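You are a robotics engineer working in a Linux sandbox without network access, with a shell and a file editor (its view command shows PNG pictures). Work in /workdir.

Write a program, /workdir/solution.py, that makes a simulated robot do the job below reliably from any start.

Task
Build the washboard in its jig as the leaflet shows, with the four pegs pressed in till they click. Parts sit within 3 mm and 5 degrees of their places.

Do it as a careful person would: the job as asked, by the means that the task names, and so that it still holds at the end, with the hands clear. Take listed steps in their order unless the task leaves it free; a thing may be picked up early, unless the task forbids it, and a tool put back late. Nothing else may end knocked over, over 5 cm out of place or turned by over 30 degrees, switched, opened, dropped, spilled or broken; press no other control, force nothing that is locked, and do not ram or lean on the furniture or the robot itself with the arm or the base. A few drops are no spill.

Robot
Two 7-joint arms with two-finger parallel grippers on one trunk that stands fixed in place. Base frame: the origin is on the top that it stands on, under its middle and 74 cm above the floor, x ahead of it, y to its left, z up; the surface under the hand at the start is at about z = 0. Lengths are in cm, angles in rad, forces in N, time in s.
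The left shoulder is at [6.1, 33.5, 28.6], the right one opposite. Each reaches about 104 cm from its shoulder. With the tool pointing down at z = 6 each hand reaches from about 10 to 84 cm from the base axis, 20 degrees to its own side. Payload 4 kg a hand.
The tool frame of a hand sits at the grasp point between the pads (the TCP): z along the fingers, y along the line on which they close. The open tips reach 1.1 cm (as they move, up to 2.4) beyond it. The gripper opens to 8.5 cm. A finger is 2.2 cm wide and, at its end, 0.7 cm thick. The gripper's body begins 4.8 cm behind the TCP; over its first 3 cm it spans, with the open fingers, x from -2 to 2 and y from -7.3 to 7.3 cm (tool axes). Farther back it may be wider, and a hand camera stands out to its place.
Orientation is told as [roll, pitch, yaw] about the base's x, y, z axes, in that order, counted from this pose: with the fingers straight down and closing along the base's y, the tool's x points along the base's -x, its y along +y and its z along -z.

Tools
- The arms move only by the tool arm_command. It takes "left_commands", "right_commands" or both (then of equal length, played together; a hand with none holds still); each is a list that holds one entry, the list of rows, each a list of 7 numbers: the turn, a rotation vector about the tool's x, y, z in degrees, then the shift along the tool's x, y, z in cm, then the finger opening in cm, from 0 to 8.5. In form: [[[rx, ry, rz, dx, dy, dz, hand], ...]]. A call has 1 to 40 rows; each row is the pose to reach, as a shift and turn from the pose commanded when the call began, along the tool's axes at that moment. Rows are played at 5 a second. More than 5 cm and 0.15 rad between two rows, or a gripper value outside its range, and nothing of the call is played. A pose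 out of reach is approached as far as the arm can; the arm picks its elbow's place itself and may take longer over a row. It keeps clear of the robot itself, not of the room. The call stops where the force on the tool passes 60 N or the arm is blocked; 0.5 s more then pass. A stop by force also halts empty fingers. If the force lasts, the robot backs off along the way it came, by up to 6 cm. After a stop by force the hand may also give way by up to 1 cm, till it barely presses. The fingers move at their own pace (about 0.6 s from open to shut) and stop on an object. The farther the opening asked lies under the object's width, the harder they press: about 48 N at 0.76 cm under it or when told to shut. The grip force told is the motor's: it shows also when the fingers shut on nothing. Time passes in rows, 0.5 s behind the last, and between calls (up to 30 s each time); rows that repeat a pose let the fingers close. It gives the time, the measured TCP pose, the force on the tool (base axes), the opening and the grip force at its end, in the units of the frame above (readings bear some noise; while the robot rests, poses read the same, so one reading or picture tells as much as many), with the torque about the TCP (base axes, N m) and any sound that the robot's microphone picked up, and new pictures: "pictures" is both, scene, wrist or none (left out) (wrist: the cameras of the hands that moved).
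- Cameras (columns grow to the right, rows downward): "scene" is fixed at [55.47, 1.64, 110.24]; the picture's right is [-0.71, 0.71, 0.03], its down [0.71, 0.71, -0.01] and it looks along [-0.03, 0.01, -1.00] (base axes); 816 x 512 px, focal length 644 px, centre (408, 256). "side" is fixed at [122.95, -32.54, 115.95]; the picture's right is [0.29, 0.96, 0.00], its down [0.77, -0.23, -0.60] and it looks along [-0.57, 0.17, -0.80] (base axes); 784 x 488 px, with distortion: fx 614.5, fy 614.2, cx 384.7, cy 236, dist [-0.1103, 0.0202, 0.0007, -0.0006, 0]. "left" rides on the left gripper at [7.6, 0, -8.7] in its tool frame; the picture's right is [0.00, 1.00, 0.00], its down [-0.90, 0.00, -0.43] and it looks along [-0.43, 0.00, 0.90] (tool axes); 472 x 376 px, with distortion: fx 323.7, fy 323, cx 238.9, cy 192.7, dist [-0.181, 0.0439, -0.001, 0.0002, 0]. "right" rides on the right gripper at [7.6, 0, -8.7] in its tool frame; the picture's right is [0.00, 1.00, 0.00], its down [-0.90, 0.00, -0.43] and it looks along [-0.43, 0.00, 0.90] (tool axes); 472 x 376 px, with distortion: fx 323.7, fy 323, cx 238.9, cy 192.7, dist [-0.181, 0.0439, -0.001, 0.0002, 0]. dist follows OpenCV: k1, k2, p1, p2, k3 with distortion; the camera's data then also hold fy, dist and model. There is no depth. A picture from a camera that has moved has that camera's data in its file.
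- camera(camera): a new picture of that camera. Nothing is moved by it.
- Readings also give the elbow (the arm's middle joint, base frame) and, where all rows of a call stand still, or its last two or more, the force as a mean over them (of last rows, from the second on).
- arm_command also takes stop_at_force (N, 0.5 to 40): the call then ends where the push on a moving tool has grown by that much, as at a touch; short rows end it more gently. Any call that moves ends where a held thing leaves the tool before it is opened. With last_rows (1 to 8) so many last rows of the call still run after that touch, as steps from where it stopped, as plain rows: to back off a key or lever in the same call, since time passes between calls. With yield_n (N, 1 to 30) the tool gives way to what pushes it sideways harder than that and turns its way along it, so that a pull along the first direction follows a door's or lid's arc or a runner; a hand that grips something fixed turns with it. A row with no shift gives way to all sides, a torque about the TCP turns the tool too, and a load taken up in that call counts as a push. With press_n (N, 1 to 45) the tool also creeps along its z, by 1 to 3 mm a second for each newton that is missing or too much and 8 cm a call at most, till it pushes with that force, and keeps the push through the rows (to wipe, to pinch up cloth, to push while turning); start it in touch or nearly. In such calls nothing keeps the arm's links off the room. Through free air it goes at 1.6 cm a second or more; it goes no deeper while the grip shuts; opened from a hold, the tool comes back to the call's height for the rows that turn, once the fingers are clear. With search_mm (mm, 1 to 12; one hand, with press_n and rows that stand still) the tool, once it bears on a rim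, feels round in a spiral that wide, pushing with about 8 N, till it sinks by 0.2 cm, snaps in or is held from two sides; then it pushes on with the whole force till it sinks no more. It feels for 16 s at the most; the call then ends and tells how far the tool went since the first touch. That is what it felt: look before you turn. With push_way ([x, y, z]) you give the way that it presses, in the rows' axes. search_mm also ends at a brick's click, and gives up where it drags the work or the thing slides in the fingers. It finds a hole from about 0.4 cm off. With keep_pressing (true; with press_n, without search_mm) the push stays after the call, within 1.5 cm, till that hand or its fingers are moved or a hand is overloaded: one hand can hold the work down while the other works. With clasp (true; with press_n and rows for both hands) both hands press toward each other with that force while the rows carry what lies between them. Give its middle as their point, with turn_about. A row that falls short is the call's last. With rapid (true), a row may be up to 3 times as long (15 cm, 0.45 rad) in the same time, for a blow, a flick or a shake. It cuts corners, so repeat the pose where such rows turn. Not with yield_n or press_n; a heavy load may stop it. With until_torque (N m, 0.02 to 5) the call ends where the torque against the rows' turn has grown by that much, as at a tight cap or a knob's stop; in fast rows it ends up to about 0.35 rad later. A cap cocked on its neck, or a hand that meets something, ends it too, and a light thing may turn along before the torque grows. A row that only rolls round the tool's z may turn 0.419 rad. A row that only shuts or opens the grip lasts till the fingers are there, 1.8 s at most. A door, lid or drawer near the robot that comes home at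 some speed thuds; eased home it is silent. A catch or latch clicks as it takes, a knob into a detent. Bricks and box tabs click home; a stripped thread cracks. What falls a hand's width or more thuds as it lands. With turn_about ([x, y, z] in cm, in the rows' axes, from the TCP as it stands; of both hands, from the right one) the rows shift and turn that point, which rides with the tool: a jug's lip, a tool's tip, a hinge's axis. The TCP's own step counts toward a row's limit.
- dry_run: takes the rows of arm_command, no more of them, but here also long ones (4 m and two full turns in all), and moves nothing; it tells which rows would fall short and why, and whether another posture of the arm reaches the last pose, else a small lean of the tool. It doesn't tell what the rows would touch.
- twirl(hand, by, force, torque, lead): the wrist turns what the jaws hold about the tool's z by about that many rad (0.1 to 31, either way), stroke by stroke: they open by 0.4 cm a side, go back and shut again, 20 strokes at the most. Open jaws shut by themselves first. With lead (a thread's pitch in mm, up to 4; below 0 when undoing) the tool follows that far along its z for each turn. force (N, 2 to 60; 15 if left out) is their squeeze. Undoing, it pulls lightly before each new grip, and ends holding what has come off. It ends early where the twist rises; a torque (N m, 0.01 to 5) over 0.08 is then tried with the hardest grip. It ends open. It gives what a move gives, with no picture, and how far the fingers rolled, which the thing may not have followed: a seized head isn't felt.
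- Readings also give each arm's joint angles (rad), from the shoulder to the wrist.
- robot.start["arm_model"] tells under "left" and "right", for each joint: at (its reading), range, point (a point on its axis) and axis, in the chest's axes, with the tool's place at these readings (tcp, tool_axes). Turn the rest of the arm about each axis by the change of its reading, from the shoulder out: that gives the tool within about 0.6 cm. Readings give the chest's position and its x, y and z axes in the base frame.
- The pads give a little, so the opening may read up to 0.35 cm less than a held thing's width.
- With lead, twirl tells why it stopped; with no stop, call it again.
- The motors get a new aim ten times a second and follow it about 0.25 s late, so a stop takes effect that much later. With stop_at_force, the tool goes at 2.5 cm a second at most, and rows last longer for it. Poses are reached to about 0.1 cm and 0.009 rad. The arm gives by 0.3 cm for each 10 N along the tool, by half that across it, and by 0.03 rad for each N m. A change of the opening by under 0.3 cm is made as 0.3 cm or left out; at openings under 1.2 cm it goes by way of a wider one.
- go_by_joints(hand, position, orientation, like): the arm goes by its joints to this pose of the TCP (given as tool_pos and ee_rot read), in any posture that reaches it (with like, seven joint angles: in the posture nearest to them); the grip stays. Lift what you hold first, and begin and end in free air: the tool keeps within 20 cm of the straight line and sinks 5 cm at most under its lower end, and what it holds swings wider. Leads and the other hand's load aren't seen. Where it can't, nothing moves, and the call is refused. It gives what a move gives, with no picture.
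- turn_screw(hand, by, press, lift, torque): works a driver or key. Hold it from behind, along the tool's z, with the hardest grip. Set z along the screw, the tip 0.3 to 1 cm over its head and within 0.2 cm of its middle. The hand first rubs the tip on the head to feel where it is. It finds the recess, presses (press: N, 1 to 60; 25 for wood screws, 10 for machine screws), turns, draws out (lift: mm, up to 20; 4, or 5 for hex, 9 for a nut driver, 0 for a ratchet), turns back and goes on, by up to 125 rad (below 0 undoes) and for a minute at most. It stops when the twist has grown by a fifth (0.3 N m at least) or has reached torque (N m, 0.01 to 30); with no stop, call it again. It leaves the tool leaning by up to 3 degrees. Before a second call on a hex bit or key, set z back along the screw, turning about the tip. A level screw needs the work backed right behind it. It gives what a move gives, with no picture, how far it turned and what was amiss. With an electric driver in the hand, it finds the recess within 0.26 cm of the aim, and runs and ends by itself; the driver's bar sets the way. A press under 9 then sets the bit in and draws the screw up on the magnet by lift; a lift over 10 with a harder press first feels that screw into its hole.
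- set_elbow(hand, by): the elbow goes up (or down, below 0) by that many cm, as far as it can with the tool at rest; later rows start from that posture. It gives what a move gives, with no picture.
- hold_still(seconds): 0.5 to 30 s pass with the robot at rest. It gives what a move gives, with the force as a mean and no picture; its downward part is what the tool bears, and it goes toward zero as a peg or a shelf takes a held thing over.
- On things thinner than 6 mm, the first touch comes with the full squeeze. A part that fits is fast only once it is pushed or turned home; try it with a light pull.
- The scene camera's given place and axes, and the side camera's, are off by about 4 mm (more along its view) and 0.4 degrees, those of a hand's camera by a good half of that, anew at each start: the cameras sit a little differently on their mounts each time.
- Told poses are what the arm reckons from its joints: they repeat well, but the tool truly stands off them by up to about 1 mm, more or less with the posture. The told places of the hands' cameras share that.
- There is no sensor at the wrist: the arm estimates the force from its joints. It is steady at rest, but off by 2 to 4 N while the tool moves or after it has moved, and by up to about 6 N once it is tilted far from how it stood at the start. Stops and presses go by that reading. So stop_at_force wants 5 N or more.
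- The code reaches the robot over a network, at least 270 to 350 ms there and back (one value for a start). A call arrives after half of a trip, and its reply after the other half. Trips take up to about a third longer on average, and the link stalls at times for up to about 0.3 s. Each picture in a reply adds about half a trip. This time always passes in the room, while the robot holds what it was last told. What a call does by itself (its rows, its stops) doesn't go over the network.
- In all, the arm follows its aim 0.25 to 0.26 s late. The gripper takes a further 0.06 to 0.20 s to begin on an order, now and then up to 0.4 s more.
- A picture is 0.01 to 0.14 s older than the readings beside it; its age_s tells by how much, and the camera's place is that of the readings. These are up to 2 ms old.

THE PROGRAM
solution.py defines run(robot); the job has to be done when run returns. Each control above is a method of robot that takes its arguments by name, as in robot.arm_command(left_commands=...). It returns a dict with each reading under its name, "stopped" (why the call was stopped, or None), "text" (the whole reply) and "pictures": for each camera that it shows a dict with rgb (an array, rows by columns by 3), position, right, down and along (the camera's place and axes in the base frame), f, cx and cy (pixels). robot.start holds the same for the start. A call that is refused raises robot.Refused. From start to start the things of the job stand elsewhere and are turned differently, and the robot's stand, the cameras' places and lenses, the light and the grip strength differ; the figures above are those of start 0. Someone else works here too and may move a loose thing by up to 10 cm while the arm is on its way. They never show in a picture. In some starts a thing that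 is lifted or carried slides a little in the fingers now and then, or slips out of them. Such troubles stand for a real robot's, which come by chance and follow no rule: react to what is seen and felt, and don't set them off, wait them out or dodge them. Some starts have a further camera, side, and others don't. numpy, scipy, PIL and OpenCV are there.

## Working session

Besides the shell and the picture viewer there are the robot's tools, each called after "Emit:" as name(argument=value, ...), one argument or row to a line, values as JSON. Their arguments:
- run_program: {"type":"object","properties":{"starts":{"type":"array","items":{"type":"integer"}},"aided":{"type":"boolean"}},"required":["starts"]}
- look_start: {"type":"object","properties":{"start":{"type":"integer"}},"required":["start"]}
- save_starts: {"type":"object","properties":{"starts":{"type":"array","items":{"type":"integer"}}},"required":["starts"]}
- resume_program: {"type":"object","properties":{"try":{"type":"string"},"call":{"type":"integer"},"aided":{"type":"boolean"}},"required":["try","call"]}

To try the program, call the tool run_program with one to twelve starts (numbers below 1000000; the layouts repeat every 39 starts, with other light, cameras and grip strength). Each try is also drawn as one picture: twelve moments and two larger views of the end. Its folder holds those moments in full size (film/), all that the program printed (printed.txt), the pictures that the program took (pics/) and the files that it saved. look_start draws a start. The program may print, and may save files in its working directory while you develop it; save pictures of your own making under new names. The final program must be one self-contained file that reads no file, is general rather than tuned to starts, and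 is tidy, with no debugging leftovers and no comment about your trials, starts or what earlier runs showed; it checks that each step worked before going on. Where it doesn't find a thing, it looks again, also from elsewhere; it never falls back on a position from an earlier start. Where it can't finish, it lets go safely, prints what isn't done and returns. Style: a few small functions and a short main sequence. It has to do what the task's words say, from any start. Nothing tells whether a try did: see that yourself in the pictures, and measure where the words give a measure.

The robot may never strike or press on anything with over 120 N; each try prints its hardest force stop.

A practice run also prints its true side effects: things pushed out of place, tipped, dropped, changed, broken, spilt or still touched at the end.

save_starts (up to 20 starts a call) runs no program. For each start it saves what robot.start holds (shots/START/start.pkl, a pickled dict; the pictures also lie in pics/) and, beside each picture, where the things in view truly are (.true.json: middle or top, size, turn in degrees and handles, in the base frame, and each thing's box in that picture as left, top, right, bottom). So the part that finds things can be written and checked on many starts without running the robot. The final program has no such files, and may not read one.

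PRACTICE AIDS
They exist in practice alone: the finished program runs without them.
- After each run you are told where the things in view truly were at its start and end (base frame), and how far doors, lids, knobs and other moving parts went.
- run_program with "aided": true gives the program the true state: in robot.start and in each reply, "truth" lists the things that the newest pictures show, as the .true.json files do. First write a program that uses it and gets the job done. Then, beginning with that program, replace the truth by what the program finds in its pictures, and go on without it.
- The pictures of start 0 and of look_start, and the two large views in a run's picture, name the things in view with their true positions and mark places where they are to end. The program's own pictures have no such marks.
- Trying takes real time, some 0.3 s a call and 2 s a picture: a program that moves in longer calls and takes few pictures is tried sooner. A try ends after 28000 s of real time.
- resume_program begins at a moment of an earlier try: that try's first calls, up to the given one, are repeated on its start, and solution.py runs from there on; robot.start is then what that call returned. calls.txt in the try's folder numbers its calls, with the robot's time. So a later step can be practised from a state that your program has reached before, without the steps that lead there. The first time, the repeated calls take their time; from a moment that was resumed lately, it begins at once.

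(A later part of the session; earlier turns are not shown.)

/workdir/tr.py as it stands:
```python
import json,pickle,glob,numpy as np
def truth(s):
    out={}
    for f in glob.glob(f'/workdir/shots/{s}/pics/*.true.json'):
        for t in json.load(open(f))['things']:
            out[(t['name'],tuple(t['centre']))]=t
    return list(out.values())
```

```bash
cd /workdir && cat src/60_bench.py src/70_work.py
```

```text
# ---------------------------------------------------------------- the bench

TABLE = box((50, 0, -10), (200, 200, 10))
COUNTS = {"leg": 2, "rail": 4, "peg": 4}           # of all other kinds there is one
LOOKOUTS = ((42, 36, 40, -1.57, 0), (66, 28, 36, np.pi, 0.45), (62, 10, 36, np.pi, 0.3), (46, 8, 38, 1.4, 0),
            (30, 20, 40, np.pi, 0))                # x, y, z, yaw and tilt of the left tool; the right one mirrors them
IN_HAND = np.array([0.4, 0.06, 0.4, 0.01, 0.05, 0.01])   # how far a load may have moved, along and about the tool's axes
BORNE_OUT = 0.4                                    # the least support of a measurement


class Bench:
    """The arms and all that is known of the things on the table."""

    def __init__(self, robot):
        self.robot = robot
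        self.arms = [Arm(robot, "left"), Arm(robot, "right")]
        self.things = []

    def all(self, kind, built=None):
        return [thing for thing in self.things if thing.kind == kind and built in (None, thing.built)]

    def boxes(self, *but):
        but = [*but, *(arm.load for arm in self.arms)]
        return [one for thing in self.things if thing not in but for one in thing.boxes()]

    def solids(self, arm, *but):
        """What the arm has to keep clear of, once the other one is at rest."""
        other, = (self.lookout(one, 0) for one in self.arms if one is not arm)
        return [TABLE, box(other[:3, 3] + 20 * UP, (8, 6, 22)), *self.boxes(*but)]

    @staticmethod
    def lookout(arm, number, aside=0.0):
        """A pose high over the table; the first is where the arm rests."""
        x, y, z, yaw, tilt = LOOKOUTS[number]
        side = np.sign(arm.shoulder[1])
        return level(x - 4 * aside, side * (y + 6 * aside), z, side * (yaw + 0.4 * aside)) @ DOWN @ turn(y=tilt)

    def wake(self):
        """Raise both arms and bring them to rest in the posture that all later moves start from."""
        for arm in self.arms:
            calibrate(arm, [], [])
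            arm.play(line(arm.aim, arm.raised(arm.aim, 38 - arm.aim[2, 3]), 3))
        for arm in self.arms:
            arm.go_by_joints(self.lookout(arm, 0))
            arm.go(self.lookout(arm, 0))

    def rest(self, arm):
        if distance(arm.aim, self.lookout(arm, 0)) > 1:
            arm.travel(self.lookout(arm, 0), self.solids(arm))

    def travel(self, arm, pose):
        """Take the arm to the pose clear of everything, with the other arm out of the way."""
        for other in self.arms:
            if other is not arm:
                self.rest(other)
        arm.travel(pose, self.solids(arm))

    def views_from(self, arm, poses):
        """Pictures from the poses, or from higher up where something is near; some may be out of reach."""
        views = []
        for pose in poses:
            tries = np.array([arm.raised(pose, by) for by in (0, 3, 6, 10)])
            free = arm.clearance(tries, max(arm.gap, arm.opening), self.solids(arm), box_points(arm.load_boxes())) > 1.2
            if free.any() and arm.way_to(tries[free][0], self.solids(arm)):
                self.travel(arm, tries[free][0])
                views.append(arm.look())
        return views

    def missing(self, kind):
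        return COUNTS.get(kind, 1) - len(self.all(kind))

    def search(self, views, kind):
        """Add the things of a kind that are still missing, as far as the pictures show them."""
        near = [(thing.pose[:2, 3], (15, 15)) for thing in self.all("head board", False) if kind == "ribbed panel"]
        for region in (*near, WHOLE_TABLE):
            if self.missing(kind):
                self.things += find(views, kind, *region, self.boxes())[:self.missing(kind)]

    def survey(self, kinds):
        """Look the table over, again from other places if need be, till the things of these kinds are found."""
        for aside in (0, 1, -0.5):
            seen = {arm: self.views_from(arm, [self.lookout(arm, k, aside) for k in range(len(LOOKOUTS))])
                    for arm in self.arms}
            self.things = [thing for thing in self.things if thing.built or thing.kind not in kinds
                           or self.measure(sum(seen.values(), []), thing)]
            for kind in kinds:
                self.search(sum(seen.values(), []), kind)
                if kind in ("leg", "rail") and not self.all(kind, True):
                    for arm, views in seen.items():
                        calibrate(arm, views, [*self.all("leg"), *self.all("rail"), *self.all("jig")])
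            if not any(map(self.missing, kinds)):
                break
        return sum(seen.values(), [])

    def measure(self, views, thing, spread=None, pivot=None):
        """Correct the pose of a thing that has hardly moved; True if the pictures bear it out."""
        pose, support = refit(views, thing, thing.spread if spread is None else spread, self.boxes(thing), pivot)
        if support > BORNE_OUT:
            thing.pose = pose
        return support > BORNE_OUT

    def measure_load(self, arm, spread=IN_HAND):
        """Correct how the load sits in the hand; True if a picture bears it out."""
        view = arm.look(at_load=True)
        arm.load.pose = view.tool @ arm.hold
        far = 5.0 if arm.load.kind == "rail" else 2.0
        slides = [np.r_[-UP @ view.tool[:3, :3] * by, 0, 0, 0] for by in np.arange(0.4, far * spread[2] / IN_HAND[2], 0.4)]
        pose, support = refit([view], arm.load, spread, self.boxes(), view.tool, slides)
        if support > BORNE_OUT:
            arm.load.pose, arm.hold = pose, inv(view.tool) @ pose
        return support > BORNE_OUT


# ---------------------------------------------------------------- moving a part

SPARE = 1.2                                        # how much wider than a part the fingers are beside it
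EITHER_WAY = [np.eye(4), turn(z=np.pi)]
AROUND = [turn(z=yaw) for yaw in np.arange(24) * np.pi / 12]
FEET = {"leg": 1.0, "rail": RAIL_END, "peg": PEG_HALF, **dict.fromkeys(BOARDS, BOARD_HALF_HEIGHT)}   # below the origin


class Seat:
    """A place for a part.

    supports are the things that bear it, and where() gives its pose on them; turns fit as well as
    that pose. It goes in by depth, and meets the supports at spots along its x.
    """

    def __init__(self, kind, supports, where, turns, depth, spots=(0,)):
        self.kind, self.supports, self.where, self.turns, self.depth = kind, supports, where, turns, depth
        self.spots = spots
        self.feet = np.array([(x, 0, -FEET[kind]) for x in spots])


def peg_grasps():
    """The head between the finger tips, with the hand at any slant to the peg."""
    for slant, spin, depth, side in product(np.radians([0, 30, 45, 60, 75, 90, 135]), np.arange(24) * np.pi / 12,
                                            (0.3, 0.45, 0.7), (-0.3, 0, 0.3)):
        for way in EITHER_WAY[:1 + (slant > 0)]:
            tips = shift(z=PEG_HALF / 2) @ turn(z=spin) @ turn(y=slant) @ DOWN @ shift(side, z=depth)
            yield tips @ way, 0.3 * min(slant, 0.5) + 0.5 * (0.7 - depth) + 0.2 * abs(side)


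def grasps(kind):
    """Ways to take a part: tool poses in its frame, and what speaks against each."""
    if kind == "peg":
        ways = list(peg_grasps())
    elif kind == "leg":
        ways = [(shift(x, z=z) @ way @ DOWN @ turn(y=tilt), 0.1 * abs(x) + z + 0.6 + abs(tilt)) for x, z, way, tilt in
                product((0, -2, 2, -4, 4), (-0.6, -0.3, 0), EITHER_WAY, (0, -0.25, 0.25, -0.5, 0.5))]
    else:
        z = RAIL_END - 5.6 if kind == "rail" else BOARD_HALF_HEIGHT - 3.4
        ways = [(shift(z=z) @ way @ DOWN @ turn(y=tilt), abs(tilt)) for way in EITHER_WAY for tilt in (0, -0.25, 0.25)]
    tips, costs = map(np.array, zip(*ways))
    return tips @ shift(z=-tip_reach(WIDTHS[kind])), costs


def strain(bench, arm, part, poses, rise):
    """For tool poses at a part: below 0 if the arm is easy there and that much higher, infinite if it cannot be there."""
    room = np.minimum(arm.posture(poses)[3], arm.posture(shift(z=rise) @ poses)[3])
    free, able = np.zeros(len(poses)), (room > 0) & (poses[:, 2, 2] < 0.05)
    if able.any():
        free[able] = arm.clearance(poses[able], WIDTHS[part.kind] + SPARE, bench.solids(arm, part))
    return np.where(free > 0.05, -np.minimum(room, 0.5) - np.minimum(free, 0.2), np.inf)


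def plan(bench, parts, seat):
    """The best part for the seat, with the arm, the grasp and the turn in the seat; None if there is no way."""
    holds, costs = grasps(seat.kind)
    goals = seat.where() @ np.array(seat.turns)
    best, least = None, np.inf
    for part, arm in product(parts, bench.arms):
        taking = costs + strain(bench, arm, part, part.pose @ holds, 4)
        for k in np.argsort(taking)[:np.isfinite(taking).sum()]:
            if taking[k] - 0.7 >= least:
                break
            total = taking[k] + strain(bench, arm, part, goals @ holds[k], seat.depth + 1)
            if seat.kind == "rail":
                foot = apply(seat.where(), [(x, 0, -4.5) for x in (-1.3, 1.3)])
                total += [hidden(eye + 2 * UP, foot, bench.boxes(part)).mean() for eye in (goals @ holds[k] @ arm.camera)[:, :3, 3]]
            ends = shift(z=4) @ part.pose @ holds[k], shift(z=seat.depth + 1) @ goals[total.argmin()] @ holds[k]
            if total.min() < least and route(arm, *ends, bench.solids(arm, part), WIDTHS[part.kind],
                                             placed(inv(holds[k]), part.shape.boxes)):
                best, least = (part, arm, holds[k], seat.turns[total.argmin()]), total.min()
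    return best


def look_over(bench, arm, pose, height):
    """Two pictures from above a tool pose, one from each side."""
    across = pose[:3, 1] * [1, 1, 0] / norm(pose[:2, 1])
    sides = [arm.raised(frame(side * across) @ pose, height) for side in (-4, 4)]
    return bench.views_from(arm, sorted(sides, key=lambda side: distance(side, arm.aim)))


def look_around(bench, point, arms, away=17):
    """Close pictures of a point from three sides."""
    options = []
    for arm in arms:
        poses = np.array([arm.looking_at(point, way @ DOWN, away) for way in AROUND])
        room = np.where(arm.clearance(poses, OPEN, bench.solids(arm)) > 1, arm.posture(poses)[3], -1)
        options.append((np.minimum(room, 0.5).sum(), arm, poses[room > 0]))
    _, arm, poses = max(options, key=lambda option: option[0])
    if len(poses) < 3:
        return look_around(bench, point, bench.arms, away + 6) if away < 30 else []
    poses = poses[np.argsort(arm.posture(poses)[0][:, 6])]
    arm.opening = OPEN
    return bench.views_from(arm, poses[[int(len(poses) * share) for share in (0.2, 0.5, 0.8)]])


def look_at_seat(bench, arm, seat, tool):
    """Pictures of the spots of a seat, which the load is to reach at this tool pose."""
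    height = seat.depth + (5 if seat.kind == "rail" else 3)
    if len(seat.supports) < 2:
        return look_over(bench, arm, tool, height)
    spots = sorted(apply(seat.where(), seat.feet), key=lambda spot: norm(spot - arm.aim[:3, 3]))
    shifts = [(spot - apply(tool, (4, 0, 0))) * [1, 1, 0] for spot in spots]
    return [view for by in shifts for view in look_over(bench, arm, frame(by) @ tool, height)]


def look_at_part(bench, arm, part, grasp):
    """Measure a loose part from near."""
    if part.kind == "peg":
        head = apply(part.pose, PEG_HALF / 2 * UP)
        pose, support = peg_at(look_around(bench, head, [arm]), head, bench.boxes(part))
    else:
        arm.opening = 6.5
        pose, support = best_fit(look_over(bench, arm, part.pose @ grasp, 9), part.kind, part.pose, bench.boxes(part))
    if support < BORNE_OUT:
        raise Stuck(f"the {part.kind} is not where it was")
    part.pose = pose


def approach(bench, seat, parts):
    """Choose one of the parts for the seat, and go and measure it; gives the plan for it, if there is one."""
    choice = plan(bench, parts, seat)
    if choice:
        part, arm, grasp, _ = choice
        look_at_part(bench, arm, part, grasp)
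        return plan(bench, [part], seat)


def pick(bench, part, arm, grasp):
    """Close the fingers on the part and lift it clear of its holder."""
    width, take = WIDTHS[part.kind], part.pose @ grasp
    arm.opening = width + SPARE
    bench.travel(arm, arm.raised(take, 3 if part.kind == "peg" else 7))
    if not bench.measure([arm.look()], part, (0.5, 0.5, 0.003, 0.001, 0.001, 0.03), frame(part.pose[:3, 3])):
        raise Stuck(f"the {part.kind} is not where it was")
    take = part.pose @ grasp
    if not arm.feel(take, 10, step=0.4):
        raise Stuck(f"the fingers met something beside the {part.kind}")
    arm.set_opening(0)
    if abs(arm.gap - width + 0.1) > 0.3:
        raise Stuck(f"the fingers missed the {part.kind}")
    square = untwist(inv(arm.pose) @ take) * [1, 0, 1, 0, 1, 0]     # the pads centre the part and set it square
    arm.load, arm.hold, part.source = part, twist(square) @ inv(grasp), part.pose
    bench.measure_load(arm, IN_HAND * [1, 1, 0.05, 1, 0.05, 1])
    low = arm.aim, part.pose[2, 3]
    if not (arm.feel(shift(z=4) @ arm.aim, 30, step=0.5) and bench.measure_load(arm) and part.pose[2, 3] > low[1] + 3):
        arm.feel(low[0], 8, step=0.3)
        release(arm)
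        raise Stuck(f"the {part.kind} did not come up with the hand")


def check_load(bench, arm):
    if not bench.measure_load(arm):
        raise Stuck(f"the {arm.load.kind} has turned in the hand")


def height_in(seat, arm):
    """How far the load is above its place, at the foot where it is highest."""
    return (apply(arm.pose @ arm.hold, seat.feet) - apply(seat.where(), seat.feet))[:, 2].max()


def lower(bench, arm, seat, height, force, step):
    """Feel straight down till the load is at this height above its place; True if it got there."""
    arm.feel(shift(z=height - 0.1 - height_in(seat, arm)) @ arm.aim, force, step)
    bench.measure_load(arm)
    return height_in(seat, arm) < height + 0.25


def pecks(seat, ring):
    """Small changes of a seat's pose to try in turn: none, then those on a ring."""
    pitch = ring * (0.06 if seat.kind == "peg" else 0.1)
    shifts = [shift(pitch * np.cos(angle), pitch * np.sin(angle)) for angle in np.linspace(0, 2 * np.pi, 4 * ring + 3)[1:]]
    turns = [turn(z=side * 2 * pitch / np.ptp(seat.spots)) for side in (-1, 1) if len(seat.spots) > 1]
    return [np.eye(4), *turns, *shifts] if ring else [np.eye(4)] * 2


def insert(bench, arm, seat, way):
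    """Lower the load into its seat; if it catches, lift it and try again, later on a little to one side."""
    def tool(height, peck=np.eye(4)):
        return shift(z=height) @ seat.where() @ peck @ way @ inv(arm.hold)

    entry = max(0, seat.depth - (2.5 if seat.kind in BOARDS else 0.5))
    for ring in (0, 1, 2):
        views = look_at_seat(bench, arm, seat, tool(0))
        if not all([bench.measure(views, support) for support in seat.supports]):
            raise Stuck(f"what is to bear the {seat.kind} is not where it was")
        check_load(bench, arm)
        bench.travel(arm, tool(seat.depth + 0.8))
        check_load(bench, arm)
        for peck in pecks(seat, ring):
            arm.settle(tool(seat.depth + 0.25, peck), apply(arm.hold, seat.feet))
            if lower(bench, arm, seat, entry, 8, 0.1) and (not entry or lower(bench, arm, seat, 0, 18, 0.3)):
                return
            arm.go(shift(z=seat.depth + 0.8 - height_in(seat, arm)) @ arm.aim, step=1)
    raise Stuck(f"the {seat.kind} does not go into its place")


def release(arm):
    part, arm.load = arm.load, None
    arm.set_opening(WIDTHS[part.kind] + SPARE)
    arm.go(shift(z=6) @ arm.aim)


def put_back(bench, arm):
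    """Set the load down where it was taken."""
    part = arm.load
    try:
        insert(bench, arm, Seat(part.kind, [], lambda: part.source, [], 2.5 if part.kind != "leg" else 0.5), np.eye(4))
    except Stuck:
        if arm.load:
            arm.feel(shift(z=-box_points(part.boxes())[:, 2].min()) @ arm.aim, 6, step=0.3)
    release(arm)


def put_in(bench, seat):
    """Bring a loose part into the seat and see that it sits."""
    choice = approach(bench, seat, bench.all(seat.kind, False))
    if not choice:
        raise Stuck(f"there is no {seat.kind} that a hand can take to its place")
    part, arm, grasp, way = choice
    pick(bench, part, arm, grasp)
    insert(bench, arm, seat, way)
    release(arm)
    part.pose, arm.opening = seat.where(), 6.5
    views = look_over(bench, arm, arm.aim, 3)
    seen = bench.measure(views, part, (0.05 if part.kind in BOARDS else 0.3, 0.3, 0.2, 0.01, 0.01, 0.05))
    off = untwist(inv(seat.where()) @ part.pose)
    if not seen or norm(off[:3]) > 0.3 or norm(off[3:]) > 0.09:
        raise Stuck(f"the {part.kind} does not sit in its place")
    part.pose, part.built = seat.where() @ level(*off[:2], 0, off[5]), True
```

```bash
cd /workdir && cat src/80_pegs.py src/90_main.py dev/log.py resume.sh build.sh t_ck.py
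```

```text
# ---------------------------------------------------------------- pegs

STARTED = 0.6                                      # how far the fingers put a peg into its hole


def find_pegs(bench):
    """Look for the loose pegs from above, and then at each from near."""
    views = bench.survey(("rail tray", "leg tray"))
    for tray in bench.all("rail tray"):
        if apply(inv(tray.pose), bench.rack)[0] > 0:
            tray.pose = tray.pose @ turn(z=np.pi)
    looked = []
    for spot in dark_spots(views, bench.boxes(*bench.all("rail tray"), *bench.all("leg tray"))):
        if bench.missing("peg") and all(norm(spot - other) > 1.8 for other in looked):
            pose, support = peg_at(look_around(bench, spot, bench.arms), spot, bench.boxes())
            looked.append(spot)
            if support > 0.55:
                bench.things.append(Thing("peg", pose))
                looked.append(apply(pose, PEG_HALF / 2 * UP))


def in_hole(hole):
    return Seat("peg", [hole], lambda: hole.pose @ shift(z=PEG_HALF - STARTED), AROUND, STARTED)


def on_tray(tray):
    """A peg lying in the middle of an empty tray."""
    turns = [yaw @ turn(y=np.pi / 2) @ spin for yaw, spin in product(AROUND[::3], AROUND)]
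    return Seat("peg", [tray], lambda: tray.pose @ shift(z=TRAY_TOP + PEG_HEAD), turns, 0)


def lay_out(bench):
    """Lay a peg that no hand can take to its hole on the leg tray, where it can be taken from any side."""
    seat = on_tray(*bench.all("leg tray"))
    choice = approach(bench, seat, bench.all("peg", False))
    if not choice:
        raise Stuck("there is no peg that a hand can take")
    peg, arm, grasp, way = choice
    pick(bench, peg, arm, grasp)
    goal = seat.where() @ way @ inv(arm.hold)
    bench.travel(arm, shift(z=2) @ goal)
    arm.feel(goal, 6)
    release(arm)


def press(bench, peg):
    """Press a peg home with the shut fingers."""
    top = apply(peg.pose, PEG_HALF * UP)
    poses = frame(top + (tip_reach(0) + 1) * UP) @ np.array(AROUND) @ DOWN
    arm = min(bench.arms, key=lambda one: distance(one.aim, peg.pose))
    room = np.minimum(arm.posture(poses)[3], 0.5) - 0.1 * norm(poses[:, :3, 0] - arm.aim[:3, 0], axis=1)
    above = poses[room.argmax()]
    arm.opening = 0
    bench.travel(arm, shift(z=2) @ above)
    arm.go(above)
    arm.feel(shift(z=-2.5) @ above, 6)
    for force in (10, 18, 26, 34, 45):
        arm.play([arm.aim] * 10, press_n=force)
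    arm.go(shift(z=4) @ above)


def put_peg(bench, hole):
    seat = in_hole(hole)
    for _ in range(3):
        choice = approach(bench, seat, bench.all("peg", False))
        if choice:
            break
        lay_out(bench)
    else:
        raise Stuck("there is no peg that a hand can take to its place")
    peg, arm, grasp, way = choice
    pick(bench, peg, arm, grasp)
    insert(bench, arm, seat, way)
    release(arm)
    press(bench, peg)
    peg.pose, peg.built = hole.pose @ shift(z=0.1), True
    bench.measure(look_around(bench, apply(peg.pose, PEG_HALF / 2 * UP), [arm]), peg, (0.3, 0.3, 0.3, 0.01, 0.01, 0.001))


# ---------------------------------------------------------------- the job

WOOD = ("leg", "jig", "head board", "leaflet", "rail", "ribbed panel")


def in_jig(jig):
    return Seat("leg", [jig], lambda: jig.pose @ shift(z=JIG_TOP + 1), [np.eye(4)], 1.2, (-15, 15))


def in_mortise(leg, x):
    return Seat("rail", [leg], lambda: leg.pose @ shift(x, z=1 + RAIL_BODY), EITHER_WAY, RAIL_END - RAIL_BODY)


def lined_up(things, spots, z):
    """The level pose, z higher than the things, whose x axis best has them at these spots."""
    places = np.array([thing.pose[:3, 3] for thing in things])
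    along = (spots - np.mean(spots)) @ places
    return level(*places.mean(0) + z * UP, np.arctan2(along[1], along[0])) @ shift(-np.mean(spots))


def in_grooves(kind, rails):
    spots = np.array([-0.5, 0.5]) * distance(rails[0].pose, rails[1].pose)
    return Seat(kind, rails, lambda: lined_up(rails, spots, BOARD_HALF_HEIGHT - RAIL_BODY), EITHER_WAY,
                RAIL_BODY + RAIL_END, spots)


def on_tenons(holes):
    depth = RAIL_END - RAIL_BODY
    return Seat("leg", holes, lambda: lined_up(holes, MORTISES, 1 - depth), [np.eye(4)], depth, MORTISES)


def build(bench):
    """Do those steps of the leaflet that are still to do."""
    if not bench.all("leg", True):
        put_in(bench, in_jig(*bench.all("jig")))
    leg = min(bench.all("leg", True), key=lambda one: one.pose[2, 3])
    for x in MORTISES[len(bench.all("rail", True)):]:
        put_in(bench, in_mortise(leg, x))
    rails = sorted(bench.all("rail"), key=lambda rail: (inv(leg.pose) @ rail.pose)[0, 3])
    for kind, pair in zip(BOARDS, (rails[:2], rails[2:])):
        if not bench.all(kind, True):
            put_in(bench, in_grooves(kind, pair))
    holes = [Thing("hole", rail.pose @ shift(z=RAIL_END)) for rail in rails]
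    if bench.all("leg", False):
        put_in(bench, on_tenons(holes))
    if not bench.all("peg", False):
        find_pegs(bench)
    for hole in holes[len(bench.all("peg", True)):]:
        put_peg(bench, hole)


def back_off(bench):
    """Put back what a hand holds, and bring both arms to rest."""
    for arm in bench.arms:
        if arm.load:
            put_back(bench, arm)
        if distance(arm.aim, bench.lookout(arm, 0)) > 1:
            arm.opening = max(arm.gap, arm.opening)
            arm.play(line(arm.aim, arm.raised(arm.aim, max(0, 30 - arm.aim[2, 3])), 2))
            bench.rest(arm)


def run(robot):
    bench = Bench(robot)
    bench.wake()
    for _ in range(4):
        try:
            bench.things = [thing for thing in bench.things if thing.built or thing.kind != "peg"]
            bench.survey(WOOD)
            if any(map(bench.missing, WOOD)):
                raise Stuck(f"not found: {[kind for kind in WOOD if bench.missing(kind)]}")
            if not bench.all("rail", True):
                bench.rack = np.mean([rail.pose[:3, 3] for rail in bench.all("rail")], axis=0)
            build(bench)
            break
        except Stuck as trouble:
            print(trouble)
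            back_off(bench)
    back_off(bench)

# ======== DEV HOOKS
import pickle as _pk, os as _os
_print=print;_LOG=open('log.txt','w')
def print(*a,**k):
    _print(*a,file=_LOG,flush=True)
    if not str(a[0]).startswith((' ','==','##')): _print(*a)
np.set_printoptions(precision=2,suppress=True,linewidth=200)
_N=[0]; _B=[None]
def _s(T):
    u=untwist(T); return '[%.2f %.2f %.2f | %.1f %.1f %.1f]'%(*u[:3],*np.degrees(u[3:]))
def _t(T):
    l,y=lean_and_yaw(T); return '[%.2f %.2f %.2f | lean %.1f %.1f yaw %.1f]'%(*T[:3,3],*np.degrees(l[:2]),np.degrees(y))
_play=Arm.play
def _logplay(self,poses,**o):
    try: ok=_play(self,poses,**o)
    except Stuck as e: ok=e
    r=self.reply;h=self.hand
    ex=[l for l in r['text'].split('\n') if not l.startswith(('left_','right_','time','chest','left joints allow','right joints allow','stops so'))]
    e=untwist(inv(poses[-1])@self.pose)
    print('  t%.0f %s n%d %s err[%.2f %.2f %.2f|%.1f %.1f %.1f] F%s T%s gap %.2f/%.0f q3=%.1f q7=%.1f'%(r['time'],h[0],len(poses),_t(self.pose),*e[:3],*np.degrees(e[3:]),r[h+'_contact_force'],r[h+'_ft_torque'],self.gap,r[h+'_grasp_force'],r[h+'_joint angles'][2],r[h+'_joint angles'][6]),o or '',' | '.join(ex)[:400])
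    if isinstance(ok,Stuck): raise ok
    return ok
Arm.play=_logplay
_look=Arm.look
def _loglook(self,*a,**k):
    v=_look(self,*a,**k);_N[0]+=1;v.n=_N[0];v.saved=1
    _pk.dump(dict(pic=v.pic,mount=inv(v.told)@v.pose,tool=v.tool,fingers=v.fingers,hand=self.hand),open('view%03d.pkl'%v.n,'wb'))
    return v
Arm.look=_loglook
_vinit=View.__init__
def _loginit(self,picture,*a,**k):
    _vinit(self,picture,*a,**k);self.pic=picture
View.__init__=_loginit
_F=[0]
_FITS=[];_QUIET=[0]

class _Counted:
    def __init__(s,robot,n=0): s._r=robot;s.n=n;s.start=robot.start;s.Refused=robot.Refused
    def __getattr__(s,k):
        f=getattr(s._r,k)
        def g(*a,**kw):
            s.n+=1;return f(*a,**kw)
        return g
def checkpoint(bench):
    r=bench.robot
    def strip(o): return {k:v for k,v in vars(o).items() if k not in('robot','arms','shape')}
    things=[(t.kind,strip(t)) for t in bench.things]
    st=dict(things=things,arms=[{**strip(a),'reply':{k:v for k,v in a.reply.items() if k not in('pictures','truth')},'load':bench.things.index(a.load) if a.load else None} for a in bench.arms],n=r.n,bench={k:v for k,v in strip(bench).items() if k not in ('things','views')})
    _pk.dump(st,open('ck%03d.pkl'%r.n,'wb'));print('== checkpoint',r.n,[t.kind for t in bench.things if t.built][-1:])
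def restore(robot,st):
    b=Bench.__new__(Bench);b.robot=_Counted(robot,st['n']);b.things=[];b.arms=[];b.views=[];vars(b).update(st.get('bench',{}))
    for k,d in st['things']:
        t=Thing(k,d['pose']);vars(t).update(d);b.things.append(t)
    for d in st['arms']:
        a=Arm.__new__(Arm);vars(a).update(d);a.robot=b.robot;a.load=None if d['load'] is None else b.things[d['load']];b.arms.append(a)
    return b

_Bi=Bench.__init__
def _binit(self,robot): _Bi(self,_Counted(robot))
Bench.__init__=_binit
_put_in=put_in
def put_in(bench,seat,*a,**k):
    checkpoint(bench);print('#### put_in',seat.kind);return _put_in(bench,seat,*a,**k)
def _quiet(name):
    f=globals()[name]
    def g(*a,**k):
        _QUIET[0]+=1
        try: return f(*a,**k)
        finally: _QUIET[0]-=1
    globals()[name]=g
_quiet('find');_quiet('refit');_quiet('best_fit')
def _note(views,thing,pose,sup,boxes,pivot,spread,tag=''):
    if _QUIET[0]: return
    pv=thing.pose if pivot is None else pivot;_F[0]+=1
    print('    fit#%d %s%s %s views %s sup %.2f -> %s delta %s'%(_F[0],thing.kind,' INHAND' if pivot is getattr(views[0] if views else None,'tool',0) else '',tag,[getattr(v,'n',0) for v in views],sup,_s(pose),_s(inv(pv)@pose@inv(thing.pose)@pv)))
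    _FITS.append(dict(views=[getattr(v,'n',0) for v in views],kind=thing.kind,prior=thing.pose,pose=pose,sup=sup,spread=spread,boxes=list(boxes),pivot=pivot))
    _pk.dump(_FITS,open('fits.pkl','wb'))
_refit=refit;_best=best_fit
def refit(views,thing,spread,boxes,pivot=None,starts=()):
    r=_refit(views,thing,spread,boxes,pivot,starts);_note(views,thing,*r,boxes,pivot,spread);return r
def best_fit(views,kind,pose,boxes):
    r=_best(views,kind,pose,boxes);_note(views,Thing(kind,pose),*r,boxes,None,None,'BEST');return r
_survey=Bench.survey
def _logsurvey(self,*a,**k):
    r=_survey(self,*a,**k)
    for t in self.things: print('  STOCK',t.kind,t.built,_s(t.pose))
    for a in self.arms: print('  mount',untwist(a.mount)*[1,1,1,1e3,1e3,1e3])
    return r
Bench.survey=_logsurvey

_quiet('peg_at');_peg_at=peg_at
def peg_at(views,head,boxes):
    r=_peg_at(views,head,boxes);_note(views,Thing('peg',frame(head)),*r,boxes,None,None,'AT %s axis %s'%(head,r[0][:3,2]));return r
_find_pegs=find_pegs
def find_pegs(bench):
    checkpoint(bench);print('#### find_pegs');_find_pegs(bench);checkpoint(bench)
_put_peg=put_peg
def put_peg(bench,*a,**k):
    checkpoint(bench);print('#### put_peg');return _put_peg(bench,*a,**k)
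_settle=Arm.settle
def _logsettle(self,pose,tips):
    _settle(self,pose,tips);print('    settled miss',(apply(self.pose,tips)-apply(pose,tips))[[0,-1]].ravel(),'feet',apply(self.pose,tips)[[0,-1]].ravel())
Arm.settle=_logsettle
_lower=lower
def lower(bench,arm,seat,height,*a):
    r=_lower(bench,arm,seat,height,*a);print('    LOWER',seat.kind,'to %.2f'%height,r,'heights',(apply(arm.pose@arm.hold,seat.feet)-apply(seat.where(),seat.feet))[:,2]);return r
_pick=pick
def pick(bench,part,arm,grasp):
    print('    PICK',part.kind,arm.hand,'slant %.0f'%np.degrees(np.arccos(np.clip(-grasp[2,2],-1,1))),_s(part.pose),_t(part.pose@grasp));return _pick(bench,part,arm,grasp)
#!/bin/bash
# ./resume.sh RUNNUMBER CALL [extra dev files]: builds solution.py that restores the checkpoint and calls RESUME(bench) (default build)
cd /workdir; f=$(ls runs/$1*/ck$(printf %03d $2).pkl); shift; shift
python3 - "$f" <<'PY'
import sys,base64,zlib
b=base64.b64encode(zlib.compress(open(sys.argv[1],'rb').read())).decode()
open('/workdir/dev/_resume.py','w').write(f'''
def RESUME(bench): build(bench)
def run(robot):
    import base64,zlib
    bench=restore(robot,_pk.loads(zlib.decompress(base64.b64decode("{b}"))))
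    try: RESUME(bench)
    except Stuck as e: print('STUCK',e)
''')
PY
./build.sh dev/log.py dev/_resume.py "$@"
#!/bin/bash
cd /workdir; cat src/[0-9]*.py "$@" > solution.py; python3 -m py_compile solution.py && wc -l solution.py
from offline import *
def load(d,n=None):
    f=sorted(glob.glob(d+'/ck*.pkl'))[-1] if n is None else d+'/ck%03d.pkl'%n
    st=pickle.load(open(f,'rb'));b=Bench.__new__(Bench);b.things=[];b.arms=[];vars(b).update(st.get('bench',{}))
    for k,dd in st['things']:
        t=Thing(k,dd['pose']);vars(t).update(dd);b.things.append(t)
    for dd in st['arms']:
        a=Arm.__new__(Arm);vars(a).update(dd);a.load=None if dd['load'] is None else b.things[dd['load']];b.arms.append(a)
    return b
```

```bash
cd /workdir && cat smoke.py dev/mockhooks.py offline.py showfit.py; ls runs | tr '\n' ' '; du -sh runs; df -h /workdir | tail -1
```

```text
"""kinematic mock: planning and control flow on saved layouts, with perfect sight. usage: smoke.py [log] starts.."""
import sys,os,glob,pickle,time,traceback,io,contextlib
os.environ['OMP_NUM_THREADS']='1'
import numpy as np
from multiprocessing import Pool
from tr import truth
LOG='log' in sys.argv
src=''.join(open(f).read() for f in sorted(glob.glob('/workdir/src/[0-9]*.py')))
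NAMES={'washboard jig':'jig','washboard leg':'leg','washboard rail':'rail','washboard leaflet':'leaflet','rail board':'rail tray','leg board':'leg tray'}
def job(s):
    G={};exec(compile(src,'src','exec'),G);g=type('G',(),{k:staticmethod(v) if callable(v) and not isinstance(v,type) else v for k,v in G.items() if not k.startswith('__')})
    T=[]
    for t in truth(s):
        k=NAMES.get(t['name'],t['name']);c=list(t['centre'])
        if k in('jig','leaflet','rail tray','leg tray'): c[2]=0
        p=g.level(*c,np.radians(t['yaw']))
        if k=='peg' and t['tilt']>1:
            p=PEGS(s,t,g)
        if k=='leg' and t['tilt']>3: p=p@g.turn(x=np.radians(t['tilt']))
        T.append((k,p))
    class R:
        Refused=KeyError
        def __init__(r):
            r.start=pickle.load(open(f'/workdir/shots/{s}/start.pkl','rb'));r.t=0;r.n=0;r.arms={};r.state={k:v for k,v in r.start.items() if k not in('pictures',)}
            r.pose={h:g.frame(r.start[h+'_tool_pos'],g.Rotation.from_euler('xyz',r.start[h+'_ee_rot']).as_matrix())@g.DOWN for h in('left','right')}
            r.cam={h:np.linalg.inv(r.pose[h])@g.View(r.start['pictures'][h]).told for h in r.pose};r.width=3.2
        def reply(r,text=''):
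            r.n+=1
            for h,p in r.pose.items():
                r.state[h+'_tool_pos']=p[:3,3].copy();r.state[h+'_ee_rot']=g.Rotation.from_matrix((p@g.DOWN)[:3,:3]).as_euler('xyz')
            r.state.update(time=r.t,stopped=None,text=text);return dict(r.state)
        def arm_command(r,**k):
            for h in r.pose:
                if h+'_commands' in k:
                    rows=np.array(k[h+'_commands'][0]);assert 1<=len(rows)<=40
                    P=[r.pose[h]]+[r.pose[h]@g.twist(np.r_[x[3:6],np.radians(x[:3])]) for x in rows]
                    for a,b in zip(P,P[1:]):
                        d=g.untwist(np.linalg.inv(a)@b);assert np.linalg.norm(d[:3])<5 and np.linalg.norm(d[3:])<.15,d
                    r.pose[h]=P[-1];r.state[h+'_finger_gap']=rows[-1,6] if rows[-1,6]>0 else r.width;r.t+=len(rows)/5+.9
            return r.reply('click' if 'press_n' in k else '')
        def hold_still(r,seconds): r.t+=seconds;return r.reply()
        def go_by_joints(r,hand,position,orientation,like):
            r.pose[hand]=g.frame(position,g.Rotation.from_euler('xyz',orientation).as_matrix())@g.DOWN;return r.reply()
        def camera(r,camera):
            c=r.pose[camera]@r.cam[camera];p=dict(r.start['pictures'][camera]);p.update(rgb=p['rgb'][:8,:8],position=c[:3,3],right=c[:3,0],down=c[:3,1],along=c[:3,2]);r.t+=.6;r.n+=1
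            return dict(pictures={camera:p})
    r=R();used=set()
    def find(views,kind,middle,half,known):
        out=[]
        for i,(k,p) in enumerate(T):
            if k==kind and i not in used: used.add(i);out.append(G['Thing'](k,p))
        if not out and kind in('leaflet',): out=[G['Thing'](kind,g.level(22,-20,0,2.36))]
        return out
    G['find']=find;G['fit']=lambda views,thing,*a,**k:(thing.pose,.9);G['calibrate']=lambda *a:None
    _pick=G['pick']
    def pick(bench,part,arm,grasp,*a,**k):
        r.width=G['WIDTHS'][part.kind];notes.append(arm.hand[0]+part.kind[:2]+(('%.0f'%np.degrees(np.arccos(np.clip(-grasp[2,2],-1,1)))) if part.kind=='peg' else ''));return _pick(bench,part,arm,grasp,*a,**k)
    G['pick']=pick;notes=[]
    if os.path.exists('/workdir/dev/mockhooks.py'): exec(open('/workdir/dev/mockhooks.py').read(),dict(G=G,g=g,T=T,r=r,np=np,notes=notes))
    if LOG:
        os.chdir('/tmp');exec(open('/workdir/dev/log.py').read(),G)
    out=io.StringIO();t0=time.time()
    with contextlib.redirect_stdout(out):
        try: G['run'](r)
        except Exception: print(traceback.format_exc()[-900:])
    return '%d: t%.0f n%d cpu%.0f %s | %s'%(s,r.t,r.n,time.time()-t0,' '.join(notes),out.getvalue().strip().replace('\n',' ; ')[:1200])
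def PEGS(s,t,g):
    f='/workdir/pegtruth.pkl'
    if os.path.exists(f):
        for p in pickle.load(open(f,'rb')).get(s,[]):
            if np.linalg.norm(p[:3,3]-t['centre'])<.5: return p
    return g.level(*t['centre'],np.radians(t['yaw']))@g.turn(x=np.radians(t['tilt']))
if __name__=='__main__':
    S=[int(a) for a in sys.argv[1:] if a.isdigit()] or range(39)
    with Pool(2) as P:
        for o in P.imap(job,S): print(o,flush=True)
_P=[p for k,p in T if k=='peg'];_B=[]
G['dark_spots']=lambda views,known:[g.apply(p,[0,0,.6]) for p in _P]
_bi=G['Bench'].__init__
def _binit(self,robot): _bi(self,robot);_B.append(self)
G['Bench'].__init__=_binit
def _peg_at(views,head,boxes):
    P=[t.pose for t in _B[0].all('peg')]+_P
    return G['upright_frame'](min(P,key=lambda p:round(np.linalg.norm(g.apply(p,[0,0,.6])-head),1))),.9
G['peg_at']=_peg_at
"""dev helpers: the program's code in a namespace + fake robot from saved starts"""
import sys,pickle,numpy as np,cv2,glob,os,time
exec(''.join(open(f).read() for f in sorted(glob.glob('/workdir/src/[0-9]*.py'))))
from tr import truth
from mont import mont
np.set_printoptions(precision=2,suppress=True,linewidth=200)
class Fake:
    Refused=Exception
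    def __init__(s,n): s.start=pickle.load(open(f'/workdir/shots/{n%39}/start.pkl','rb'))
NAMES={'washboard jig':'jig','washboard leg':'leg','washboard rail':'rail','washboard leaflet':'leaflet','rail board':'rail tray','leg board':'leg tray'}
def true_poses(s):
    out=[]
    for t in truth(s%39):
        k=NAMES.get(t['name'],t['name']);c=list(t['centre'])
        if k in('jig','leaflet','rail tray','leg tray','panel board','pen pot'): c[2]=0
        out.append((k,level(*c,np.radians(t['yaw'])),t))
    return out
def bgr(im): return np.clip(im,0,255).astype(np.uint8)[:,:,::-1].copy()
def survey_views(d,tag='survey',mounts=None):
    V=[]
    for r in pickle.load(open(d+'/survey.pkl','rb')):
        if tag in (None,r['tag']):
            v=View(r['pic'],mounts[r['hand']] if mounts else np.eye(4),r['tool'],placed(r['tool'],finger_boxes(r['gap'])));v.hand=r['hand'];v.pic=r['pic'];V.append(v)
    return V
def calib(views,things,others=[],verbose=False):
    x=np.zeros(6+3*len(things))
    def poses(x): return [t.pose@level(*x[6+3*k:8+3*k],0,x[8+3*k]) for k,t in enumerate(things)]
    for reaches in ((6,4),(3,2),(2,2)):
        P=poses(x)
        for v in views: v.pose=v.told@twist(x[:6])
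        items=[(v,k,sighting(v,t,P[k],[b for o in things+others if o is not t for b in o.boxes()])) for v in views for k,t in enumerate(things)]
        items=[i for i in items if len(i[2][1])>10]
        def pf(x):
            M=twist(x[:6]);P=poses(x)
            return [inv(v.told@M)@P[k] for v,k,_ in items]
        x,sup=align([i[2] for i in items],pf,[.25]*3+[.005]*3+[.3,.3,.03]*len(things),x,reaches)
    return x,sup
import sys,pickle,numpy as np,cv2,glob,os
from offline import *
def loadview(d,n):
    r=pickle.load(open(f'{d}/view{n:03d}.pkl','rb'));v=View(r['pic'],r['mount'],r['tool'],r['fingers']);v.pic=r['pic'];v.n=n;v.hand=r.get('hand');return v
def rundir(a):
    r,s=a.split('/') if '/' in a else (a,'*')
    return glob.glob(f'/workdir/runs/{r}_start{s}')[0]
def draw(v,items,z=2,im=None,crop=None):
    if im is None: im=cv2.resize(bgr(v.pic['rgb']),None,fx=z,fy=z,interpolation=cv2.INTER_CUBIC)
    P=[]
    for th,pose,boxes in items:
        _,e=sighting(v,th,pose,boxes)
        if not len(e): continue
        uv,n,w=nearest_edges(v,e,inv(v.pose)@pose,2);p=v.pixels(apply(pose,e[:,0]));P.append(p)
        for a,b,c in zip(p,uv,w):
            cv2.circle(im,tuple(((a+.5)*z*16-8).astype(int)),20,(0,255,0) if np.linalg.norm(a-b)<.8 and c>.2 else (255,0,255),-1,cv2.LINE_AA,4)
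    if crop and P:
        P=np.concatenate(P);c=((P.min(0)+P.max(0))/2*z).astype(int);h=crop//2
        c=np.clip(c,h,np.array(im.shape[1::-1])-h);im=im[c[1]-h:c[1]+h,c[0]-h:c[0]+h]
    return im
if __name__=='__main__':
    # showfit.py zoom crop RUN/START:fit[+fit][@viewindex] ...
    z=float(sys.argv[1]);crop=int(sys.argv[2]);ims=[];L=[]
    for a in sys.argv[3:]:
        r,f=a.split(':');d=rundir(r);F=pickle.load(open(d+'/fits.pkl','rb'));f,_,vi=f.partition('@')
        fs=[F[int(k)-1] for k in f.split('+')]
        for n in ([fs[0]['views'][int(vi)]] if vi else fs[0]['views'][:3]):
            ims.append(draw(loadview(d,n),[(Thing(f['kind'],f['pose']),f['pose'],f['boxes']) for f in fs],z,crop=crop));L.append(a+' v%d'%n)
    mont(ims,'/workdir/v/a.png',min(len(ims),max(1,1560//ims[0].shape[1])),1,L)
003_start6 004_start6 005_start13 006_start12 007_start12 008_start12 009_start12 010_start12 011_start12 012_start12 013_start12 013_start6 014_start0 014_start11 014_start17 014_start23 014_start3 014_start5 015_start1 015_start10 015_start13 015_start14 015_start15 015_start16 015_start18 015_start2 015_start4 015_start7 015_start8 015_start9 016_start0 016_start12 016_start7 017_start0 017_start12 017_start7 018_start0 018_start12 018_start13 018_start17 018_start22 018_start7 019_start12 020_start12 021_start0 021_start11 021_start12 021_start17 021_start22 021_start5 021_start6 021_start7 022_start0 022_start11 022_start12 022_start17 022_start22 022_start5 022_start6 022_start7 2.4G	runs
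/dev/vda        252G  4.0G   78G   5% /
```

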